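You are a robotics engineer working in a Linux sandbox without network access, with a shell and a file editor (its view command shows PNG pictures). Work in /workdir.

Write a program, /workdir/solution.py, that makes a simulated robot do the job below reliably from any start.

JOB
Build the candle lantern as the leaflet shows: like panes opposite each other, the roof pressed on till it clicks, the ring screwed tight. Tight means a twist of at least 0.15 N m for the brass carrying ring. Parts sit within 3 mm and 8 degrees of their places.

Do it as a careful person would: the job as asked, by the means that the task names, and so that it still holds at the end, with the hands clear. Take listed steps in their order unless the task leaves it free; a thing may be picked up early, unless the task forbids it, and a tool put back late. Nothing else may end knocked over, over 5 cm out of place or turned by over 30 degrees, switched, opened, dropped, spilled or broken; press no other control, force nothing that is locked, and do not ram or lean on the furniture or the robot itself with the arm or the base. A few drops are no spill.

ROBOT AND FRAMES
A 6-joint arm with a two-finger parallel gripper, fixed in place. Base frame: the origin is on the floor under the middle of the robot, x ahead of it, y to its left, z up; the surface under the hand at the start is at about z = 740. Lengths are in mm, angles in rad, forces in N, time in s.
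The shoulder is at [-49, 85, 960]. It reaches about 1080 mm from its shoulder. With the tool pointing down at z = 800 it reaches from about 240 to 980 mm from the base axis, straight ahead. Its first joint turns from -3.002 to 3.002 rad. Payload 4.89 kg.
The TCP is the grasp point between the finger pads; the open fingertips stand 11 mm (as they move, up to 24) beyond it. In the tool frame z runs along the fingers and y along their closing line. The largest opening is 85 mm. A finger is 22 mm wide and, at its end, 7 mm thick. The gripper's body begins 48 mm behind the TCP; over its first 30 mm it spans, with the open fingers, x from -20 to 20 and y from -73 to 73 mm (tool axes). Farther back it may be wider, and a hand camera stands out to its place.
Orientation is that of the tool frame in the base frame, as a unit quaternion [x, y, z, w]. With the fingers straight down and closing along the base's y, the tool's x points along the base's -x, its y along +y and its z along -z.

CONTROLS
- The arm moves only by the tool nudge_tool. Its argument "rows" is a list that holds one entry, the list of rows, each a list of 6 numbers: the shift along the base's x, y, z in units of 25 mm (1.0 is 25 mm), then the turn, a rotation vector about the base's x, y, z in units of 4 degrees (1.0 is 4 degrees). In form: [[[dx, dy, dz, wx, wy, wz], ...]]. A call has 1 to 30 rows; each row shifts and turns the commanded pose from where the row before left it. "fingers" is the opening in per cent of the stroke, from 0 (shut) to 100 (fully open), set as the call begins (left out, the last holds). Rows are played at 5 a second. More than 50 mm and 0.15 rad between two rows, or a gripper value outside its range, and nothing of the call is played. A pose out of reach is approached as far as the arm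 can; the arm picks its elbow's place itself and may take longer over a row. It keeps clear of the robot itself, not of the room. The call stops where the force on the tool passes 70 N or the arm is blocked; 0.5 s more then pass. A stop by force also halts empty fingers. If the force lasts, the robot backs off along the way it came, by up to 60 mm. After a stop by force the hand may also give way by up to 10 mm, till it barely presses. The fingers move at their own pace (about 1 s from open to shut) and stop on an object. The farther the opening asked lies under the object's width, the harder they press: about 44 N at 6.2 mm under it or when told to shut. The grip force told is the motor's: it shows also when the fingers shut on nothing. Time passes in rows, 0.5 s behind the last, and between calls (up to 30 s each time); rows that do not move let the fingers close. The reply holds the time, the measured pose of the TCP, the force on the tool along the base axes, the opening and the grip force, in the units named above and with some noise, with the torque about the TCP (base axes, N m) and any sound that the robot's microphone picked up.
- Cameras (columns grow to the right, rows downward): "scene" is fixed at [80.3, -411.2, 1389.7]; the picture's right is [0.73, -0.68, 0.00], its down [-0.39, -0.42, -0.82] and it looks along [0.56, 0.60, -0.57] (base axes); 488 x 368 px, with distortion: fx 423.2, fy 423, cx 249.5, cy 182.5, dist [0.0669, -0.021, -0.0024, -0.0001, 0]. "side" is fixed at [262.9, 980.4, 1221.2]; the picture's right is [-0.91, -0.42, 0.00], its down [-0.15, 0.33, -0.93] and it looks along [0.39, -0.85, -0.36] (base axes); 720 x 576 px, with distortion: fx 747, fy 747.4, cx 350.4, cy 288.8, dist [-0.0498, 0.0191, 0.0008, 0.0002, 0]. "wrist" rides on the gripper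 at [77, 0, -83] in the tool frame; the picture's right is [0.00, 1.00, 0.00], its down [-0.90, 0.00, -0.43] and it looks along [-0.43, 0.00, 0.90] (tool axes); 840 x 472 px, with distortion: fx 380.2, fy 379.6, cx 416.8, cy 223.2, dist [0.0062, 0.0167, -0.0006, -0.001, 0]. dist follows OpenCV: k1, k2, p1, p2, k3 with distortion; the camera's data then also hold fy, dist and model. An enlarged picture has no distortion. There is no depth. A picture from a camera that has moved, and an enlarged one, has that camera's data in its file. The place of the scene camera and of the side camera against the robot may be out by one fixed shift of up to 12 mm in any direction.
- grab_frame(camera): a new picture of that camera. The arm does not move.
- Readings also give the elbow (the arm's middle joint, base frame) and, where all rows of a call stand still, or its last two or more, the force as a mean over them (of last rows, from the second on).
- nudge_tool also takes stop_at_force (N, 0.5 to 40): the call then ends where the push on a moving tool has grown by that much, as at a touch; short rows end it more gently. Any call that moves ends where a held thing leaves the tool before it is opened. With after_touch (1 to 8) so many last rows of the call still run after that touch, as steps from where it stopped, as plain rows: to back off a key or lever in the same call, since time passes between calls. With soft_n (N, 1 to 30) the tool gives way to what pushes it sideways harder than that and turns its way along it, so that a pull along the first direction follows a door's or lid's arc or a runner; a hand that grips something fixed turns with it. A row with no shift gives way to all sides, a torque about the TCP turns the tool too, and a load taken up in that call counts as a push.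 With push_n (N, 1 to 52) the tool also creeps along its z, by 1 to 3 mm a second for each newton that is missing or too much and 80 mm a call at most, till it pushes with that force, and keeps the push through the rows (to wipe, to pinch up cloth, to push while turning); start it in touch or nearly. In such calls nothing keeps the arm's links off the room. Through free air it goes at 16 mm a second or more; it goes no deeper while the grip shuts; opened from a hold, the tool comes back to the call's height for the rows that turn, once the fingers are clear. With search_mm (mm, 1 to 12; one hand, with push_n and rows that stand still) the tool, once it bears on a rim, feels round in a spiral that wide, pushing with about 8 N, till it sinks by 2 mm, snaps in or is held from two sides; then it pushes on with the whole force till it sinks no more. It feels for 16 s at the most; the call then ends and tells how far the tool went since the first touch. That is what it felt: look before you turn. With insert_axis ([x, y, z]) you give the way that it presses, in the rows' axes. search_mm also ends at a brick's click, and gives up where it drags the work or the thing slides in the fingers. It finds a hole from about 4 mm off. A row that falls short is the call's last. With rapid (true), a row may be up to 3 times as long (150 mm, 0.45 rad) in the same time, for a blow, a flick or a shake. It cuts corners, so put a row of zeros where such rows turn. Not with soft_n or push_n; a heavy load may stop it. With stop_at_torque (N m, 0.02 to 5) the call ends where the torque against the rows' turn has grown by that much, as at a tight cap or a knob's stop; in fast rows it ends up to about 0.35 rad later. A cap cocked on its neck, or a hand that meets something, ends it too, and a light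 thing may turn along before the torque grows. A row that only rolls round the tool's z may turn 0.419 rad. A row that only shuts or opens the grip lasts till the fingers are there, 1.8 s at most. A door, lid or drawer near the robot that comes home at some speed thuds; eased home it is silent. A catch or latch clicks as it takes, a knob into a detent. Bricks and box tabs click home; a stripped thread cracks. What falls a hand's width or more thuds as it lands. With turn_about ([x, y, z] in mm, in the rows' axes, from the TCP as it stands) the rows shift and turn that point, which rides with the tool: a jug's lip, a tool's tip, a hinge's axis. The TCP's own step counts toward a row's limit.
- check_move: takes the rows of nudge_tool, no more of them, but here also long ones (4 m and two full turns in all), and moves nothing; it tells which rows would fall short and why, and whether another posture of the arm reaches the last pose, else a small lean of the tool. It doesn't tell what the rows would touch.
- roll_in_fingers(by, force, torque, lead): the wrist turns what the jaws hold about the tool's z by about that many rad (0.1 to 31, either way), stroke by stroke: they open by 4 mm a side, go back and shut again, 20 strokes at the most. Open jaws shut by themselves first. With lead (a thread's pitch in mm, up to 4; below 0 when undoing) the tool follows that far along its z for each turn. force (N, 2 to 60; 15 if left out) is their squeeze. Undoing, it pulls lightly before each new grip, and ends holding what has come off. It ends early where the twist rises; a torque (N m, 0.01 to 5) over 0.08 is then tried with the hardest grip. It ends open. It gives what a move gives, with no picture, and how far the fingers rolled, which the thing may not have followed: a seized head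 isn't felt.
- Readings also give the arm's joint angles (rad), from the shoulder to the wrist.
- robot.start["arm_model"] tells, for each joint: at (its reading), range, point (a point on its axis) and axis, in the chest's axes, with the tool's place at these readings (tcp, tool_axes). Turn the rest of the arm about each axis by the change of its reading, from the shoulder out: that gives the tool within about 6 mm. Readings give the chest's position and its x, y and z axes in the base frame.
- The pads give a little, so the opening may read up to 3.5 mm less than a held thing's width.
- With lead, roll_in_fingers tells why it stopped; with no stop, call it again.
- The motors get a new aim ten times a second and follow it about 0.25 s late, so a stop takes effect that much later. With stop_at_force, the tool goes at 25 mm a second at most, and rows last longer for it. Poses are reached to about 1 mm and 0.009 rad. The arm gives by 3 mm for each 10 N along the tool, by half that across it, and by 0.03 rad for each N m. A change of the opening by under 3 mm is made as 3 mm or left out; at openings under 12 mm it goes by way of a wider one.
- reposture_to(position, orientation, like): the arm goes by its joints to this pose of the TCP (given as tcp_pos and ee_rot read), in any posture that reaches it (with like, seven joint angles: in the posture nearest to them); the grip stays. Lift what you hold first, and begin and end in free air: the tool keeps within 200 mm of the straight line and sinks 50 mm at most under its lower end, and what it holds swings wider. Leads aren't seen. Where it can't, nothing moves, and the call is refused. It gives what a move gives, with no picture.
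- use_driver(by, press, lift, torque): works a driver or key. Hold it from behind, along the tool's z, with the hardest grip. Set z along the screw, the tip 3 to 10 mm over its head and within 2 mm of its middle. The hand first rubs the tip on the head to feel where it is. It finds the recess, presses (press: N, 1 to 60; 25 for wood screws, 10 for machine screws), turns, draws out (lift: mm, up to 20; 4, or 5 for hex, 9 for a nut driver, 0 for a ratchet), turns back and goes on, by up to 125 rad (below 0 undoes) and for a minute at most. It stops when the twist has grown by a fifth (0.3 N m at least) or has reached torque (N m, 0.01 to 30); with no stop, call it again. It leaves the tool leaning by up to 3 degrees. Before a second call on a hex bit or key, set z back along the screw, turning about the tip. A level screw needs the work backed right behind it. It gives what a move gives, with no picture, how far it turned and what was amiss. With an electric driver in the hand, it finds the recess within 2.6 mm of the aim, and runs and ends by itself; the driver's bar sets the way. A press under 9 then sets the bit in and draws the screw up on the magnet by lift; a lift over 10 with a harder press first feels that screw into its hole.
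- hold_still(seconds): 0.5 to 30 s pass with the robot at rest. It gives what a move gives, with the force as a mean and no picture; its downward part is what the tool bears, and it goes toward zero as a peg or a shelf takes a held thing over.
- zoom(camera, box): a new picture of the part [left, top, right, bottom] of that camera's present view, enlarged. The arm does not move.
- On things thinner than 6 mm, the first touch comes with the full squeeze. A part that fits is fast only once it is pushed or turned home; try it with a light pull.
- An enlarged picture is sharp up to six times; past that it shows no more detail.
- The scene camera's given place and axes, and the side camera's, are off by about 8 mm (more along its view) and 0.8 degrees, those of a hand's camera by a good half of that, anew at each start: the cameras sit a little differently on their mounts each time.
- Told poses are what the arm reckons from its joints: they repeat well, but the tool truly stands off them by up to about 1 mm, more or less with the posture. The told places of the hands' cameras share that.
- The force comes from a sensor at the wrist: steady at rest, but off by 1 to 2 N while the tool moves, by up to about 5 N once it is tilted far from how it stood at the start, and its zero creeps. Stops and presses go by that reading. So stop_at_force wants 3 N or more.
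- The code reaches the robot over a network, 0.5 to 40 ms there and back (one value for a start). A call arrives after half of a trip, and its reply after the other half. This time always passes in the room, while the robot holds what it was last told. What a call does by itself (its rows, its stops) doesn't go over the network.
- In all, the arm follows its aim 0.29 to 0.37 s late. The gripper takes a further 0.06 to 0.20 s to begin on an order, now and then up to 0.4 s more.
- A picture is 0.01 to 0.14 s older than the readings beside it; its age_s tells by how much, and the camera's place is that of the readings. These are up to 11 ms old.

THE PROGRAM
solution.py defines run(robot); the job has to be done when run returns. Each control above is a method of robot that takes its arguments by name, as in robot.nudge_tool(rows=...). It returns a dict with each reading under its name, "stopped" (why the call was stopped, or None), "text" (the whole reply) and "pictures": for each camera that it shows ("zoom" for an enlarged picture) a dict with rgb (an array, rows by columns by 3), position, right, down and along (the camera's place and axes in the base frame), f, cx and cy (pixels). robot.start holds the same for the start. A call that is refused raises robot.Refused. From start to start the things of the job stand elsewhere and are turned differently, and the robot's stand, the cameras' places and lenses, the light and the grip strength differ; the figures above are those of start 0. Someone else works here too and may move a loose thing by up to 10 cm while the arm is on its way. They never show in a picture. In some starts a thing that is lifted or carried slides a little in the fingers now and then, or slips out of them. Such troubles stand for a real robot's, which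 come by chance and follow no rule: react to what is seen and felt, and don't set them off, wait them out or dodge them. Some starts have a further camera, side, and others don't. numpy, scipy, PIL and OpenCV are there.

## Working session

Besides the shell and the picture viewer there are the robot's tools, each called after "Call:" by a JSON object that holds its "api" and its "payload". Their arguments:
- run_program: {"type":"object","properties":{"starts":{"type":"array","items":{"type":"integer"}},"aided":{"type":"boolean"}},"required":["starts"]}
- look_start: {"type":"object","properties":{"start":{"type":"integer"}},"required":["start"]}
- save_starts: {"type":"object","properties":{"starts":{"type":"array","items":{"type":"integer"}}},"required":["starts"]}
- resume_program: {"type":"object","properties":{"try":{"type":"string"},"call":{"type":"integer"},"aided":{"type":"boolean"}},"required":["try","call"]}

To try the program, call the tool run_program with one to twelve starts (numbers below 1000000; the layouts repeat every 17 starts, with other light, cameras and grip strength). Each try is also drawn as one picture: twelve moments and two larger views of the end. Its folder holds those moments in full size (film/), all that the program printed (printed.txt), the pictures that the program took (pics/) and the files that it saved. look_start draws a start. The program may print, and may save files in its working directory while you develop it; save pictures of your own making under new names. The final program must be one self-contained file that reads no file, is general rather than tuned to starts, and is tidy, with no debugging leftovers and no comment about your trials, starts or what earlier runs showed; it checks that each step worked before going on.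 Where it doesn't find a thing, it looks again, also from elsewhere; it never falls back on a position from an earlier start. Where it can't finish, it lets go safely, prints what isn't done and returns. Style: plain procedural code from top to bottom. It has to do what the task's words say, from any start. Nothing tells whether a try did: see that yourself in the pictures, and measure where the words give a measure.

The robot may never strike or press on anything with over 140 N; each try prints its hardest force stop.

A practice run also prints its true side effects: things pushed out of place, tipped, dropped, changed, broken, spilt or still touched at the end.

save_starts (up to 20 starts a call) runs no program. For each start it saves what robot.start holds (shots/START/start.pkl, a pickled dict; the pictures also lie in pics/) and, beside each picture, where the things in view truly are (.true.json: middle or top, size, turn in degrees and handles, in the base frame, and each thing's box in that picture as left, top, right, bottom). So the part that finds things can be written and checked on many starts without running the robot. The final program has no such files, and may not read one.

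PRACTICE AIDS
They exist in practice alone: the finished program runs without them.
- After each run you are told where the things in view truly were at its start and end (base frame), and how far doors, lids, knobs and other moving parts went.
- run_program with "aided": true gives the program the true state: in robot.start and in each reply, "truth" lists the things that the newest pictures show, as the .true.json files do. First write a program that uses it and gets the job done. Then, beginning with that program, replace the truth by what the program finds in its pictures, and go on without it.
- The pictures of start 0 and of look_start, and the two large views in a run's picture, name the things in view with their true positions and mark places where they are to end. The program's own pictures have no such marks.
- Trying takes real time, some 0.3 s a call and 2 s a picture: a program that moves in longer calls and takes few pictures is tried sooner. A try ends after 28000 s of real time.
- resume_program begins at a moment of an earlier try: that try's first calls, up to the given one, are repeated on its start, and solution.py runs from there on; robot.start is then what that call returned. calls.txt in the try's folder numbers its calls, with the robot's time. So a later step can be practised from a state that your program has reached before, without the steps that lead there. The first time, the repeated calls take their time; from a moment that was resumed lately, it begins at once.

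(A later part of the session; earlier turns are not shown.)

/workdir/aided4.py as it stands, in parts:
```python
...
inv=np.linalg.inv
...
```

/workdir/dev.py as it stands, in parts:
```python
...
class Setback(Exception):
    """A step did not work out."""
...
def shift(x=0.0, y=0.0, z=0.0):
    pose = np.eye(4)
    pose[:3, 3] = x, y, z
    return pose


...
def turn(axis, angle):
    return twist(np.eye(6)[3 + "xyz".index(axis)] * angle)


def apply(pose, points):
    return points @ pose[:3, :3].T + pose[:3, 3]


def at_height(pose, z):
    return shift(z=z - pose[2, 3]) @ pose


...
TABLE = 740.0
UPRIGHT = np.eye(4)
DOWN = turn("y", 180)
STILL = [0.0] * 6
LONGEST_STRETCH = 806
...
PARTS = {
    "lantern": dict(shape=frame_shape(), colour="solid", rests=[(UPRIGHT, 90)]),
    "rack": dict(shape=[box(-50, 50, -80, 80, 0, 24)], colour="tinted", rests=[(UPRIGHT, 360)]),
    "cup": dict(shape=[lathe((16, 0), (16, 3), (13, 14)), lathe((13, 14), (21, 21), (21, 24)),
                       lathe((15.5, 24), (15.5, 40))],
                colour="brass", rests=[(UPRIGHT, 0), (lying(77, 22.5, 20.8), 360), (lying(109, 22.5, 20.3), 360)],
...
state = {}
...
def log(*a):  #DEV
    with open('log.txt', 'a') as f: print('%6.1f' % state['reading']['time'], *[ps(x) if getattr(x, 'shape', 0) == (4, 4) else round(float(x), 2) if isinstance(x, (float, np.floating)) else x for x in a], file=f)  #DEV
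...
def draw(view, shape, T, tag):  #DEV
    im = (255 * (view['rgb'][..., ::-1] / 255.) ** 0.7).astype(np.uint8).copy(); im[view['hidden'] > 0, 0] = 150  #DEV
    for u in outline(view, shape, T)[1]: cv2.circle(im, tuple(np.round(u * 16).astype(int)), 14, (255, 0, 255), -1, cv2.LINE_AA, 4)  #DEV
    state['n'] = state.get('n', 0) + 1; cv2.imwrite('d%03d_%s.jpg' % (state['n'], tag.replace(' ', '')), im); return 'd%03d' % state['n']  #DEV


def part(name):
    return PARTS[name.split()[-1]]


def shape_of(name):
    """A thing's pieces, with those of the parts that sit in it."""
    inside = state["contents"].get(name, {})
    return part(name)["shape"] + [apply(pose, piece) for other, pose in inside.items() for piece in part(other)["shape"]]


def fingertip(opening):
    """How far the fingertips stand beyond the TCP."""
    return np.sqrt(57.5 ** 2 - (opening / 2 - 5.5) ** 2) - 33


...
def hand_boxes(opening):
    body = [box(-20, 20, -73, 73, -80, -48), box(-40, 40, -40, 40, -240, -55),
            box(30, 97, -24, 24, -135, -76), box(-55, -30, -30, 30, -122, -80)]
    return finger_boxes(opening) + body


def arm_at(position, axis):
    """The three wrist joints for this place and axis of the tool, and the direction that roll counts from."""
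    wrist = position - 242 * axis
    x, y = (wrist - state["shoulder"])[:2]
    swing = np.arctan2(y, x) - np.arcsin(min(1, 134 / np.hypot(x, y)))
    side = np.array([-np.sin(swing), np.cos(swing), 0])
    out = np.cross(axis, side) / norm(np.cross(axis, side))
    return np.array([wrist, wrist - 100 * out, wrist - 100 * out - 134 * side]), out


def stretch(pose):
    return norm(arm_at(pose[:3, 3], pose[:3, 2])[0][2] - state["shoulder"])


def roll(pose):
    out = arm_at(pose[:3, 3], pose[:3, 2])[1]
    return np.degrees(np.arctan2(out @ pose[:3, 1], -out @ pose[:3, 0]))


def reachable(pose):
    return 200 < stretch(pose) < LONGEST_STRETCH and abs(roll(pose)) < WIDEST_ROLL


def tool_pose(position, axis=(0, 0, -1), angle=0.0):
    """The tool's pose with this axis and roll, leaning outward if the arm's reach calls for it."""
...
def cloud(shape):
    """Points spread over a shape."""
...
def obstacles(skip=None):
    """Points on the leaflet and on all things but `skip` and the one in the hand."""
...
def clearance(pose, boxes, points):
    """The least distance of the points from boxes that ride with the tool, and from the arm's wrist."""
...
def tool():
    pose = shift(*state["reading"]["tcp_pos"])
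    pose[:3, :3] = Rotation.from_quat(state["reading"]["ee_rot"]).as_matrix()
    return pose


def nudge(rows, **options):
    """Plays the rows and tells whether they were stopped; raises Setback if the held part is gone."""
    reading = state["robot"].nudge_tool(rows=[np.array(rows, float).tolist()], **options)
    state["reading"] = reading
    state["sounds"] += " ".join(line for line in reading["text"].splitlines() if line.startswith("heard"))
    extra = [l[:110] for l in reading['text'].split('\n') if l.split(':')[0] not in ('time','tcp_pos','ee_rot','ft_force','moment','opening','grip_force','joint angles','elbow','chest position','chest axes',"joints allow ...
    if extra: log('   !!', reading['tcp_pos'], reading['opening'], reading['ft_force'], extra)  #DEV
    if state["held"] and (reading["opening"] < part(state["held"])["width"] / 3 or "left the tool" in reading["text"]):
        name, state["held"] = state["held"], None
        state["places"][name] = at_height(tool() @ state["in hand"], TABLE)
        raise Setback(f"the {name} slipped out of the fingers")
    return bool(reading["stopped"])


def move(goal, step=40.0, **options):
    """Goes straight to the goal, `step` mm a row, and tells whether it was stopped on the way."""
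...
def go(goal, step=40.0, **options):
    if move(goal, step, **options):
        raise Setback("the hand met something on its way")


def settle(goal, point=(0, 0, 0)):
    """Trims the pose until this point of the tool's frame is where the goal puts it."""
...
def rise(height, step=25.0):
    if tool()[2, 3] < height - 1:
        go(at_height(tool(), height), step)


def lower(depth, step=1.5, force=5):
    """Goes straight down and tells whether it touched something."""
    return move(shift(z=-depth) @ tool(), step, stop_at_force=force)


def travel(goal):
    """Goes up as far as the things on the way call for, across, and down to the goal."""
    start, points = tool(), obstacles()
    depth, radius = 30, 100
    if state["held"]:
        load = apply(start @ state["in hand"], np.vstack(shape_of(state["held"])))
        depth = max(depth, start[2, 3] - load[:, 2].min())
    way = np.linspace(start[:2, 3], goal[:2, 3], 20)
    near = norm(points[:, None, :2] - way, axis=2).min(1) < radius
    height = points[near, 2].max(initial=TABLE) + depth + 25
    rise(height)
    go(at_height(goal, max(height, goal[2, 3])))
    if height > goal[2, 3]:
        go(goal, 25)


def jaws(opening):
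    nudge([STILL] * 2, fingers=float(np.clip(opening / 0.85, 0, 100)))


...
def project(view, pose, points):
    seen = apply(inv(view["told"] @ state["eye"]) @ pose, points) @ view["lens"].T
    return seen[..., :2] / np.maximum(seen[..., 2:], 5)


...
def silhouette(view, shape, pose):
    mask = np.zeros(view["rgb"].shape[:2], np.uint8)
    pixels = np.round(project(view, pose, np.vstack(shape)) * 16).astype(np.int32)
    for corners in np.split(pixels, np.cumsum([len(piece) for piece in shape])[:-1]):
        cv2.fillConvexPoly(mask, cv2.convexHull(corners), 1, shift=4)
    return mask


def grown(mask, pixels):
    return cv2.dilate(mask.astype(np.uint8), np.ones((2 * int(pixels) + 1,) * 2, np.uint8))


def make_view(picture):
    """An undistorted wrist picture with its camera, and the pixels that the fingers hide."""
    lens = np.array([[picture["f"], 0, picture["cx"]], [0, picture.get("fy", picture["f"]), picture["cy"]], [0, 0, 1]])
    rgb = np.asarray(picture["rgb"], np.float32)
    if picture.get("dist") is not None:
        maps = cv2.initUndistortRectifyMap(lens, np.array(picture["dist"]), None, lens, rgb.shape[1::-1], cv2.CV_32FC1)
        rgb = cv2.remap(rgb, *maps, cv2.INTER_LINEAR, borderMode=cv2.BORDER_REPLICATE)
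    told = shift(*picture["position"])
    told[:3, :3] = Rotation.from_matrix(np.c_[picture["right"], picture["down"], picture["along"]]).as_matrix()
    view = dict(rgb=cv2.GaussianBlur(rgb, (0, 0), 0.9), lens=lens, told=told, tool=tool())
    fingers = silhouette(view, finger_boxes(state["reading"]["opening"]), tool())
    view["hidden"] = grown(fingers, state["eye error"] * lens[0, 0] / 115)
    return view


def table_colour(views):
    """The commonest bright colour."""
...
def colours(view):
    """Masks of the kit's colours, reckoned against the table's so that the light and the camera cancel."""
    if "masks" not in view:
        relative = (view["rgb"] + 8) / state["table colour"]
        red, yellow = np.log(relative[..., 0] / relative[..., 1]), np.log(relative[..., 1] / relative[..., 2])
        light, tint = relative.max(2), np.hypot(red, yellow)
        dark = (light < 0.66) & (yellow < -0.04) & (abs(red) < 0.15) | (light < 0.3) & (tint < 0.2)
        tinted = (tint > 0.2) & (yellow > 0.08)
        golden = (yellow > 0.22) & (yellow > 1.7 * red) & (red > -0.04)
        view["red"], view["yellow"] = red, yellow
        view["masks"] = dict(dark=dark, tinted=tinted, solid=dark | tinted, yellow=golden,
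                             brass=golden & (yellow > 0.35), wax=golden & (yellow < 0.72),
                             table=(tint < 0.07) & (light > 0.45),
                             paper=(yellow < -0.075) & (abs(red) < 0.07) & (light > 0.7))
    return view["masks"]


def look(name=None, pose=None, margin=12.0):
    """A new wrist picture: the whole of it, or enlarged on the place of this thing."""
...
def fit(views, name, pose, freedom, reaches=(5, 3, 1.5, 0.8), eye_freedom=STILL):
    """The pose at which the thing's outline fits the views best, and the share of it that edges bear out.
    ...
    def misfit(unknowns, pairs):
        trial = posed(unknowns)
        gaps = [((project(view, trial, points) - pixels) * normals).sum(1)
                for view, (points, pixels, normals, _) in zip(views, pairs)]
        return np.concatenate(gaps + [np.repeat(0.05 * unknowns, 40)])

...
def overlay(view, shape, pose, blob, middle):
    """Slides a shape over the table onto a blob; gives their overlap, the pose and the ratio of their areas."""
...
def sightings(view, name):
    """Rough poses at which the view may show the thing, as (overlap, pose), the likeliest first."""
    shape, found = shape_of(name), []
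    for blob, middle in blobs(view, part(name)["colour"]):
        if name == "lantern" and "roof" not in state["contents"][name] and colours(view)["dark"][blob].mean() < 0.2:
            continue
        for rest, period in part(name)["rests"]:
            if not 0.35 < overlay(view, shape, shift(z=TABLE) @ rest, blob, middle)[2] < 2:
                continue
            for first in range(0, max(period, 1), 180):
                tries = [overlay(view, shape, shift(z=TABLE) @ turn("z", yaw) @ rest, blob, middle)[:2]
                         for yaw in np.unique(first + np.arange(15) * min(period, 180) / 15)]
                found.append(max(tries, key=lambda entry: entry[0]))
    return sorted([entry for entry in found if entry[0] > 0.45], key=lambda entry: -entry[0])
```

View /workdir/v/a.png

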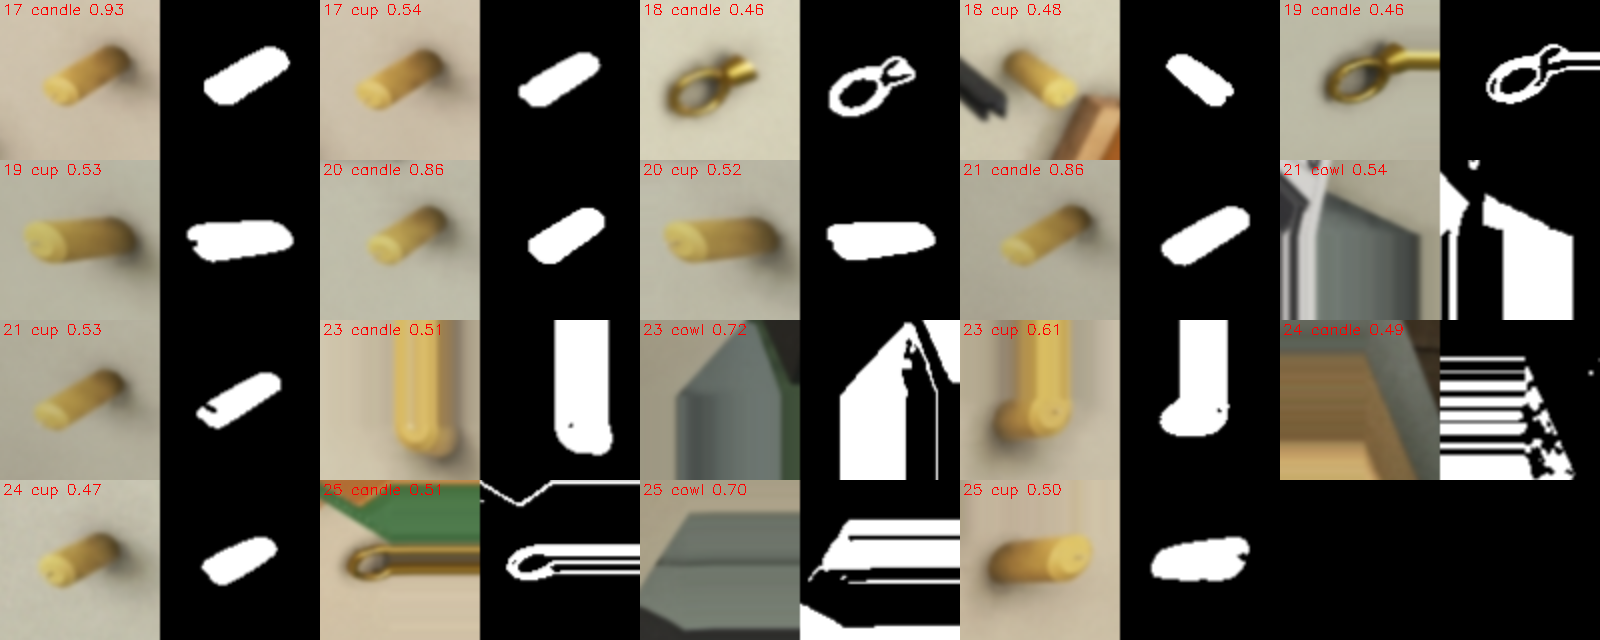

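```bash
cd /workdir && python3 - <<'E'
s=open('dev.py').read()
a=s.index("def travel(goal):"); b=s.index("def jaws(")
s=s[:a]+'''def travel(goal):
    """Goes to the goal, or to above it if the things on the way call for more height."""
    start, points = tool(), obstacles()
    depth = 30
    if state["held"]:
        load = apply(start @ state["in hand"], np.vstack(shape_of(state["held"])))
        depth = max(depth, start[2, 3] - load[:, 2].min())
    way = np.linspace(start[:2, 3], goal[:2, 3], 20)
    near = norm(points[:, None, :2] - way, axis=2).min(1) < 110
    height = points[near, 2].max(initial=TABLE) + depth + 25
    rise(height)
    go(at_height(goal, max(height, goal[2, 3])))


'''+s[b:]
s=s.replace("np.repeat(0.05 * unknowns, 40)","np.repeat(0.1 * unknowns, 100)")
a=s.index("            for first in range(0, max(period, 1), 180):")
s=s[:a]+'''            for first in range(0, max(period, 1), 180):
                step = min(period, 180) / 12
                yaws = first + np.arange(12) * step
                for _ in range(2):
                    tries = {yaw: overlay(view, shape, shift(z=TABLE) @ turn("z", yaw) @ rest, blob, middle)[:2] for yaw in set(yaws)}
                    best = max(tries, key=lambda yaw: tries[yaw][0])
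                    yaws = best + np.arange(-2, 3) * step / 4
                found.append(tries[best])
    return sorted([entry for entry in found if entry[0] > 0.45], key=lambda entry: -entry[0])


def middle_of(name, pose):
    corners = np.vstack(shape_of(name))
    return apply(pose, (corners.min(0) + corners.max(0)) / 2)


def taken(name, pose, places):
    """Whether another thing is known to stand there."""
    return any(norm((middle_of(name, pose) - middle_of(other, place))[:2]) < 28
               for other, place in places.items() if other != name)


def take_note(views, least):
    """Records the rough places of the things on the table, the surest sightings first."""
    entries = [(overlap, name, pose) for name in state["on table"] if name != state["held"]
               for view in views for overlap, pose in sightings(view, name) if overlap > least]
    places = {}
    for overlap, name, pose in sorted(entries, key=lambda entry: -entry[0]):
        if name not in places and not taken(name, pose, places):
            places[name] = pose
    for name, pose in places.items():
        known = state["places"].get(name)
        if known is None or norm((middle_of(name, pose) - middle_of(name, known))[:2]) > 15 and not taken(name, pose, state["places"]):
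            state["places"][name] = pose
            log('noted', name, pose)  #DEV


def viewpoints(bearings, radii, angle=0):
    """Poses high over the table, to and fro across the arm's reach."""
    hub = shift(*state["shoulder"][:2], TABLE + 420)
    return [tool_pose(apply(hub @ turn("z", bearing), np.array([radius, 0, 0])), angle=angle)
            for row, radius in enumerate(radii) for bearing in bearings[::(-1) ** row]]


def view_pose(point, distance, angle=0.0, aside=0.0):
    """A pose whose camera looks down on the point, well clear of the fingers."""
    outward = (point - state["shoulder"]) * [1, 1, 0]
    for lean in np.arange(0, 0.8, 0.04):
        pose = tool_pose(state["shoulder"] + 600 * outward / norm(outward), lean * outward / norm(outward) - [0, 0, 1], angle)
        pose[:3, 3] = point - pose[:3, :3] @ [77 - 0.2 * distance, aside * distance, distance - 83]
        if stretch(pose) < LONGEST_STRETCH - 25:
            break
    return pose


def survey():
    """Looks over the table for the things, the bare table top and the leaflet."""
    jaws(85)
    rise(TABLE + 420)
    views = []
    for pose in viewpoints((55, 20, -15), (420, 600, 780)):
        go(pose)
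        views.append(look())
    state["table colour"] = table_colour(views)
    take_note(views, 0.6)
    cells = np.mgrid[0:1400:20, -700:1100:20, TABLE:TABLE + 1].reshape(3, -1).T
    seen = {"table": np.zeros(len(cells), bool), "paper": np.zeros(len(cells), bool)}
    for view in views:
        pixels = np.round(project(view, UPRIGHT, cells)).astype(int)
        inside = ((pixels >= 0) & (pixels < view["hidden"].shape[::-1])).all(1)
        for colour in seen:
            mask = grown(~colours(view)[colour] | view["hidden"], 3) == 0
            seen[colour][inside] |= mask[pixels[inside, 1], pixels[inside, 0]]
    state["table top"] = cells[seen["table"]]
    paper = cells[seen["paper"] & ~seen["table"]]
    paper = paper[(norm(paper[:, None] - paper, axis=2) < 110).sum(1) > 8]
    state["leaflet"] = np.vstack([paper + [0, 0, z] for z in range(0, 271, 30)])
    log('table', state['table colour'], len(state['table top']), len(paper)); pickle.dump((state['table top'], paper, state['places']), open('map.pkl', 'wb'))  #DEV


def examine(name, guess):
    """Looks closely at the place where a thing may be; gives its pose, or None."""
    distance = 230 + np.vstack(shape_of(name))[:, 2].max() * 0.6
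    travel(view_pose(middle_of(name, guess), distance, aside=0.72 if state["held"] == "roof" else 0))
    view = look(name, guess, 25)
    starts = [pose for _, pose in sightings(view, name)[:5]] + [guess]
    fits = [fit([view], name, start, (8, 8, 0, 0, 0, 8)) for start in starts]
    pose, support = max(fits, key=lambda entry: entry[1])
    log('examine', name, pose, [round(float(f[1]), 2) for f in fits], draw(view, shape_of(name), pose, 'ex' + name))  #DEV
    return pose if support > 0.62 else None


def find(name):
    """The thing's pose: looks where it was last seen, then round that place, then all over the table."""
    last = state["places"].get(name)
    pose = None if last is None else examine(name, last)
    lookouts = [] if last is None else [view_pose(middle_of(name, last), 480, angle) for angle in (0, 90, -90)]
    lookouts += viewpoints((55, 20, -15), (420, 600, 780)) + viewpoints(range(-50, 80, 18), (750, 450), 90)
    while pose is None and lookouts:
        travel(lookouts.pop(0))
        for _, guess in sightings(look(), name):
            if not taken(name, guess, state["places"]):
                pose = examine(name, guess)
                break
    if pose is None:
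        raise Setback(f"the {name} is not to be seen")
    state["places"][name] = pose
    return pose


def calibrate():
    """Finds how the wrist camera sits on its mount, from views of the frame from all sides."""
    for attempt in range(3):
        pose = find("lantern")
        views = []
        for angle, aside in ((-140, 0), (-50, 0.3), (0, -0.45), (0, 0.45), (50, -0.3), (140, 0)):
            travel(view_pose(middle_of("lantern", pose), 280, angle, aside))
            views.append(look("lantern", pose, 20))
        pose, support = fit(views, "lantern", pose, (8, 8, 0, 0, 0, 3), (14, 10, 6, 3, 1.5, 0.8), (5, 5, 5, 1, 1, 1))
        log('calibrated', pose, support, state['eye'][:3, 3], Rotation.from_matrix(state['eye'][:3, :3]).as_rotvec(degrees=True) * 10, [draw(v, shape_of('lantern'), pose, 'cal') for v in views[:3]])  #DEV
        if support > 0.62:
            state["places"]["lantern"], state["eye error"] = pose, 0.7
            return
        state["eye"] = np.eye(4)
    raise Setback("the views of the frame do not agree")


def sort_panes():
    """Tells the amber panes in the rack from the green ones."""
    rack = find("rack")
    view = look("rack", rack)
    slots = list(state["contents"]["rack"].values())
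    masks = np.array([silhouette(view, part("pane")["shape"], rack @ slot) for slot in slots])
    alone = (masks.sum(0) == 1) & (view["hidden"] == 0) & colours(view)["tinted"]
    redness = [view["red"][alone & (mask > 0)].sum() / (1 + mask[alone].sum()) for mask in masks]
    log('redness', np.array(redness) * 10)  #DEV
    names = ("first amber pane", "second amber pane", "first green pane", "second green pane")
    state["contents"]["rack"] = {name: slots[k] for name, k in zip(names, np.argsort(redness)[::-1])}


# ---------------------------------------------------------------- taking and placing

def seats(name):
    """The poses in which the part is home, in the lantern's frame."""
    if name.endswith("pane"):
        side = 90 * ("green" in name) + 180 * ("second" in name)
        return [turn("z", side) @ shift(0, 47, part(name)["seat"]) @ turn("z", yaw) for yaw in (0, 180)]
    return [shift(z=part(name)["seat"]) @ turn("z", yaw) for yaw in range(0, 360, 10 if name == "ring" else 90)]


def best_seat(name, in_hand):
    """The seat that suits the arm best for this hold, and whether the arm reaches it."""
    lift = shift(z=part(name)["mouth"] - part(name)["seat"] + 12)
    wanted = 100 if name == "ring" else 0
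    options = [(seat, lift @ state["places"]["lantern"] @ seat @ inv(in_hand)) for seat in seats(name)]
    seat, pose = max(options, key=lambda option: (reachable(option[1]), -abs(roll(option[1]) + wanted)))
    return seat, reachable(pose)


def choose_grip(name, pose, opening):
    """The part's pose, turned as its symmetry allows, and the tool's pose for the roomiest grip on it."""
    points, options = obstacles(skip="rack" if name in state["contents"]["rack"] else name), []
    for yaw in range(0, 360, part(name)["grips"]):
        for lean in sorted(range(-34, 35, 2), key=abs):
            hold = shift(z=part(name)["hold"] + 11 * abs(np.sin(np.radians(lean))))
            grip = hold @ turn("y", lean) @ shift(z=fingertip(part(name)["width"])) @ DOWN
            turned = pose @ turn("z", yaw)
            if reachable(shift(z=35) @ turned @ grip) and best_seat(name, inv(grip))[1]:
                room = clearance(turned @ grip, hand_boxes(opening), points)
                merit = min(room, 20) + 5 * min(room, 3) - abs(lean) - abs(roll(turned @ grip)) / 40
                options.append((merit, turned, turned @ grip))
                options[-1] += (room, lean)  #DEV
                break
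    if not options:
        raise Setback(f"the {name} is out of reach")
    log('grip', name, *max(options, key=lambda option: option[0])[2:])  #DEV
    return max(options, key=lambda option: option[0])[1:3]


def still_there(name, pose):
    """Raises Setback unless a new picture shows the part at this pose."""
    view = look(name, pose)
    seen, support = fit([view], name, pose, (2, 2, 0.5, 0, 0, 2), (2.5, 1.2, 0.8))
    log('  there', name, (inv(tool()) @ seen)[:3, 3] - (inv(tool()) @ pose)[:3, 3], support, draw(view, shape_of(name), seen, 'th' + name))  #DEV
    if support < 0.45 or norm(seen[:2, 3] - pose[:2, 3]) > 2:
        raise Setback(f"the {name} is no longer where it was")


def shut_on(name, pose):
    """Shuts the jaws on the part at this pose and checks their opening."""
    in_hand = inv(tool()) @ pose
    jaws(0)
    log('  shut', state['reading']['opening'], in_hand, state['reading']['ft_force'])  #DEV
    if not -2 - 0.05 * part(name)["width"] < state["reading"]["opening"] - part(name)["width"] < 2.5:
        jaws(part(name)["width"] + 20)
        raise Setback(f"the fingers missed the {name}")
    pitch = np.degrees(np.arctan2(in_hand[0, 2], in_hand[2, 2]))
    state["held"], state["in hand"] = name, shift(in_hand[0, 3], 0, in_hand[2, 3]) @ turn("y", pitch)


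def take(name, pose, grip, opening):
    """Comes down on the part with open jaws, looking again on the way, and grips it."""
    above = apply(pose, np.vstack(shape_of(name)))[:, 2].max() + 32 - grip[2, 3]
    jaws(opening)
    travel(shift(z=above) @ grip)
    go(shift(z=above) @ grip, 5, stop_at_force=8)
    still_there(name, pose)
    go(shift(z=2) @ grip, 3, stop_at_force=5)
    settle(grip)
    still_there(name, pose)
    shut_on(name, pose)


def pick(name):
    """Finds the part, stands it up if it lies, and takes it from above."""
    if name in state["contents"]["rack"]:
        pose = find("rack") @ state["contents"]["rack"][name]
    else:
        pose = find(name)
    take_note([look()], 0.8)
    if pose[2, 2] < 0.9:
        pose = stand_up(name, pose)
    opening = part(name)["width"] + 18
    pose, grip = choose_grip(name, pose, opening)
    take(name, pose, grip, opening)
    state["taken from"] = pose
    rise(grip[2, 3] + 30, 8)
    rise(grip[2, 3] + 120 * name.endswith("pane"))
    state["contents"]["rack"].pop(name, None)


def check_hold(name):
    """Looks at the part in the fingers and records how it sits there now."""
    expected = tool() @ state["in hand"]
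    view = look(name, expected)
    fits = [fit([view], name, shift(z=-slide) @ expected, (0, 0.3, 4, 0, 0, 0), (2, 1.2, 0.8)) for slide in (0, 4, 8, 12, -4)]
    pose, support = max(fits, key=lambda entry: entry[1] - 0.003 * norm(entry[0][:3, 3] - expected[:3, 3]))
    free = fit([view], name, pose, (3, 1, 4, 0, 4, 0), (2, 1.2, 0.8))  #DEV
    log('  hold', name, (inv(expected) @ pose)[:3, 3], [round(float(f[1]), 2) for f in fits], 'free', inv(expected) @ free[0], free[1], draw(view, shape_of(name), pose, 'ho' + name))  #DEV
    if support > 0.4:
        state["in hand"] = inv(tool()) @ pose


def check_lantern():
    """Whether a new picture shows the lantern where it was; its pose is then brought up to date."""
    known = state["places"]["lantern"]
    view = look("lantern", known)
    pose, support = fit([view], "lantern", known, (2, 2, 0.5, 0, 0, 1), (3, 1.5, 0.8))
    log('  lantern', inv(known) @ pose, support, draw(view, shape_of('lantern'), pose, 'la'))  #DEV
    if support < 0.55 or norm(pose[:2, 3] - known[:2, 3]) > 2.5:
        return False
    state["places"]["lantern"] = at_height(pose, TABLE)
    return True


def foot_height():
    return (tool() @ state["in hand"])[2, 3] - TABLE


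def over_seat(seat, height):
    """The tool's pose that holds the part's foot at this height over its seat."""
    return at_height(state["places"]["lantern"] @ seat, TABLE + height) @ inv(state["in hand"])


def insert(name):
    """Lowers the held part into its place, trying a little to the side if it meets the rim; gives the seat."""
    mouth = part(name)["mouth"]
    home = mouth - 3 if name == "ring" else part(name)["seat"]
    for offset in ((0, 0), (0, 0), (0, 0), (1.5, 0), (-1.5, 0), (0, 1.5), (0, -1.5), (3, 0), (-3, 0)):
        seat = best_seat(name, state["in hand"])[0]
        travel(over_seat(seat, mouth + 20))
        check_hold(name)
        go(over_seat(seat, max(mouth, 122) + 12), 5, stop_at_force=8)
        if not check_lantern():
            find("lantern")
            continue
        aim = over_seat(seat @ shift(*offset), mouth + 4)
        touched = move(aim, 4, stop_at_force=6)
        if not touched:
            settle(aim, state["in hand"][:3, 3])
            touched = lower(min(14, mouth - home + 9), 1.2)
        if not touched and foot_height() > home + 12:
            touched = lower(foot_height() - home - 10, 3, 10)
        if not touched and foot_height() > home - 3:
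            touched = lower(foot_height() - home + 5, 1.5, 8)
        log('  down', name, offset, touched, foot_height() - home, state['reading']['ft_force'])  #DEV
        if touched and abs(foot_height() - home) > 2:
            check_hold(name)
        if touched and -4 < foot_height() - home < (2 if name == "ring" else 3):
            return seat
        rise(tool()[2, 3] + mouth + 10 - foot_height(), 5)
    raise Setback(f"the {name} does not go into its place")


def let_go():
    """Opens the jaws and draws the hand up from the part."""
    name, state["held"] = state["held"], None
    jaws(state["reading"]["opening"] + 14)
    rise(tool()[2, 3] + 50, 10)


def press_roof():
    """Presses ever harder until the roof clicks, then eases off."""
    for force in (15, 25, 35, 45, 52, 52):
        if "snap" in state["sounds"] or "click" in state["sounds"]:
            break
        nudge([STILL] * 8, push_n=force)
        log('  press', force, foot_height(), state['reading']['ft_force'])  #DEV
    nudge([STILL] * 8, push_n=2)
    log('  eased', foot_height(), state['reading']['ft_force'])  #DEV
    if "snap" not in state["sounds"] and "click" not in state["sounds"]:
        raise Setback("the roof does not click")


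# ---------------------------------------------------------------- standing up, screwing

def tilted_grip(spot, height, tilt, width):
    """The tool tilted about the spot's y, a corner of its pads at this height over the spot."""
    return spot @ shift(z=height) @ turn("y", tilt) @ DOWN @ shift(7.5, 0, 3.5 - fingertip(width))


def roomy_spot(name, here, low, high, tilt):
    """The nearest place and heading on the table where the hand has room to tip a part up."""
    width, points, top = part(name)["width"], obstacles(skip=name), state["table top"]
    cells = [cell for cell in top[::3] if (norm(top - cell, axis=1) < 70).sum() > 34 and norm((points - cell)[:, :2], axis=1).min() > 70]
    spots = [(norm(cell - here[:3, 3]) + abs(yaw), shift(*(cell - here[:3, 3])) @ here @ turn("z", yaw))
             for cell in cells + [here[:3, 3]] for yaw in range(-180, 180, 20)]
    for _, spot in sorted(spots, key=lambda entry: entry[0]):
        poses = [tilted_grip(spot, height, lean, width) for height, lean in ((low, tilt - 45), (high, 25), (high, 0), (high, -25), (high, -45))]
        if all(reachable(pose) and reachable(shift(z=80) @ pose) and clearance(pose, hand_boxes(width + 18), points) > 18 for pose in poses):
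            return spot
    raise Setback(f"there is no room to stand the {name} up")


def spot_under(name, pose):
    """The pose on the table under the lying part's pivot, with x toward the part's top; and the pivot's height."""
    x, y, z = apply(pose, np.array([0, 0, part(name)["pivot"]]))
    return shift(x, y, TABLE) @ turn("z", np.degrees(np.arctan2(pose[1, 2], pose[0, 2]))), z - TABLE


def set_down(goal):
    """Lowers the held part onto the table, where the tool is near the goal, and lets it go."""
    name = state["held"]
    if not move(shift(z=10) @ goal, 4, stop_at_force=5):
        lower(16, 1, 4)
    state["places"][name] = tool() @ state["in hand"]
    log('  set down', state['places'][name], tool()[2, 3] - goal[2, 3])  #DEV
    let_go()


def stand_up(name, pose):
    """Tips a lying part onto its foot, after moving it to where there is room; gives its new pose."""
    width, pivot = part(name)["width"], part(name)["pivot"]
    tilt = np.degrees(np.arccos(pose[2, 2]))
    here, height = spot_under(name, pose)
    spot = roomy_spot(name, here, height, pivot, tilt)
    log('spot', here, spot)  #DEV
    if not np.allclose(spot, here):
        grips = [shift(z=max(height - 8, 1.2) + fingertip(width)) @ turn("z", yaw) @ DOWN for yaw in (0, 180)]
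        grip = max(grips, key=lambda grip: (reachable(here @ grip) and reachable(spot @ grip),
                                            clearance(here @ grip, hand_boxes(width + 14), obstacles(skip=name))))
        take(name, pose, here @ grip, width + 14)
        rise(tool()[2, 3] + 30, 8)
        travel(shift(z=30) @ spot @ grip)
        set_down(spot @ grip)
        pose = find(name)
        spot, height = spot_under(name, pose)
    grip = tilted_grip(spot, height, tilt - 45, width)
    jaws(width + 8)
    travel(tilted_grip(spot, 80, 0, width))
    go(tilted_grip(spot, 80, 0, width), 25)
    go(shift(z=50) @ grip)
    go(shift(z=8) @ grip, 4, stop_at_force=5)
    settle(shift(z=8) @ grip, (0, 0, 20))
    still_there(name, pose)
    if lower(8 if height > 8 else 14, 1, 4):
        nudge([[0, 0, 1 / 25, 0, 0, 0], STILL])
    shut_on(name, pose)
    go(shift(z=50) @ grip, 10)
    go(tilted_grip(spot, pivot + 30, -45, width))
    set_down(tilted_grip(spot, pivot, -45, width))
    go(tilted_grip(spot, 100, 0, width))
    state["places"][name] = spot
    pose = find(name)
    if pose[2, 2] < 0.9:
        raise Setback(f"the {name} does not stand")
    return pose


def screw_ring():
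    """Turns the ring down the stud by half turns, then on by small steps until it is tight."""
    start = tool()
    for stroke in range(18):
        if stroke < 2:
            tight = nudge([[0, 0, 0, 0, 0, -3]] * 15, push_n=4, stop_at_torque=0.1)
        else:
            tight = nudge([[0, 0, -0.5 / 25 / 30, 0, 0, -1.5]] * 30, stop_at_torque=0.1)
        log('  stroke', stroke, tool(), state['reading']['ft_force'], state['reading']['moment'], state['reading']['opening'])  #DEV
        if tight:
            break
        state["held"] = None
        jaws(50)
        back = shift(z=-0.5 * (stroke + 1)) @ start
        go(back)
        settle(back)
        shut_on("ring", back @ state["in hand"])
    else:
        raise Setback("the ring does not draw tight")
    for step in range(14):
        nudge([[0, 0, 0, 0, 0, -0.75], STILL, STILL])
        log('  tighten', tool(), state['reading']['ft_force'], state['reading']['moment'])  #DEV
        if state["reading"]["moment"][2] > 0.3:
            return
    raise Setback("the ring does not draw tight")


# ---------------------------------------------------------------- the job

def mount(name):
    """Brings one part from where it is into its place on the lantern."""
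    for attempt in range(5):
        try:
            if not state["held"]:
                pick(name)
            state["sounds"] = ""
            seat = insert(name)
            if name == "roof":
                press_roof()
            if name == "ring":
                screw_ring()
            let_go()
            state["contents"]["lantern"][name] = seat
            state["places"].pop(name, None)
            state["on table"].discard(name)
            state["clouds"]["lantern"] = cloud(shape_of("lantern"))
            find("lantern")
            return
        except Setback as setback:
            log('SETBACK', setback); print(state['reading']['time'], setback)  #DEV
            if attempt == 4:
                raise
            rise(tool()[2, 3] + 40, 10)


def run(robot):
    model = robot.start["arm_model"]
    slots = {f"{y} pane": shift(0, y, 8) for y in (-60, -20, 20, 60)}
    state.clear()
    state.update({"robot": robot, "reading": robot.start, "sounds": "", "held": None, "places": {},
                  "shoulder": np.add(robot.start["chest position"], model["point"][0]),
                  "eye": np.eye(4), "eye error": 5, "contents": {"lantern": {}, "rack": slots},
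                  "on table": set(PARTS) - {"pane"}})
    state["clouds"] = {name: cloud(shape_of(name)) for name in PARTS}
    to_do = ["cup", "candle", "first amber pane", "second amber pane", "first green pane", "second green pane",
             "roof", "cowl", "ring"]
    try:
        survey()
        calibrate()
        sort_panes()
        while to_do:
            mount(to_do[0])
            to_do.pop(0)
        print("The lantern is built.")
    except (Setback, robot.Refused) as reason:
        print(f"Not fitted: {', '.join(to_do)} ({reason}).")
E
s=s.replace("width=31, hold=27,","width=31, hold=27, pivot=22.5,") if 0 else None
'''
s=s[:s.index("E\ns=s.replace(\"width=31")] if "E\ns=s.replace(\"width=31" in s else s
E
echo
```

```text
  File "<stdin>", line 20
    s=s[:a]+'''            for first in range(0, max(period, 1), 180):
            ^
SyntaxError: unterminated triple-quoted string literal (detected at line 484)
bash: syntax error near unexpected token `('
bash: `s=s.replace("width=31, hold=27,","width=31, hold=27, pivot=22.5,") if 0 else None'
```

```bash
cd /tmp/bash_jobs.$UID && d=$(ls -t | sed -n 2p); ls -la $d; grep -ls "def roomy_spot" */* | head
```

```text
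total 12
drwx------ 3 agent agent 4096 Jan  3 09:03 .
drwxrwxrwt 5 root  root  4096 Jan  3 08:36 ..
drwx------ 2 agent agent 4096 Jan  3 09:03 50b839412e43
```

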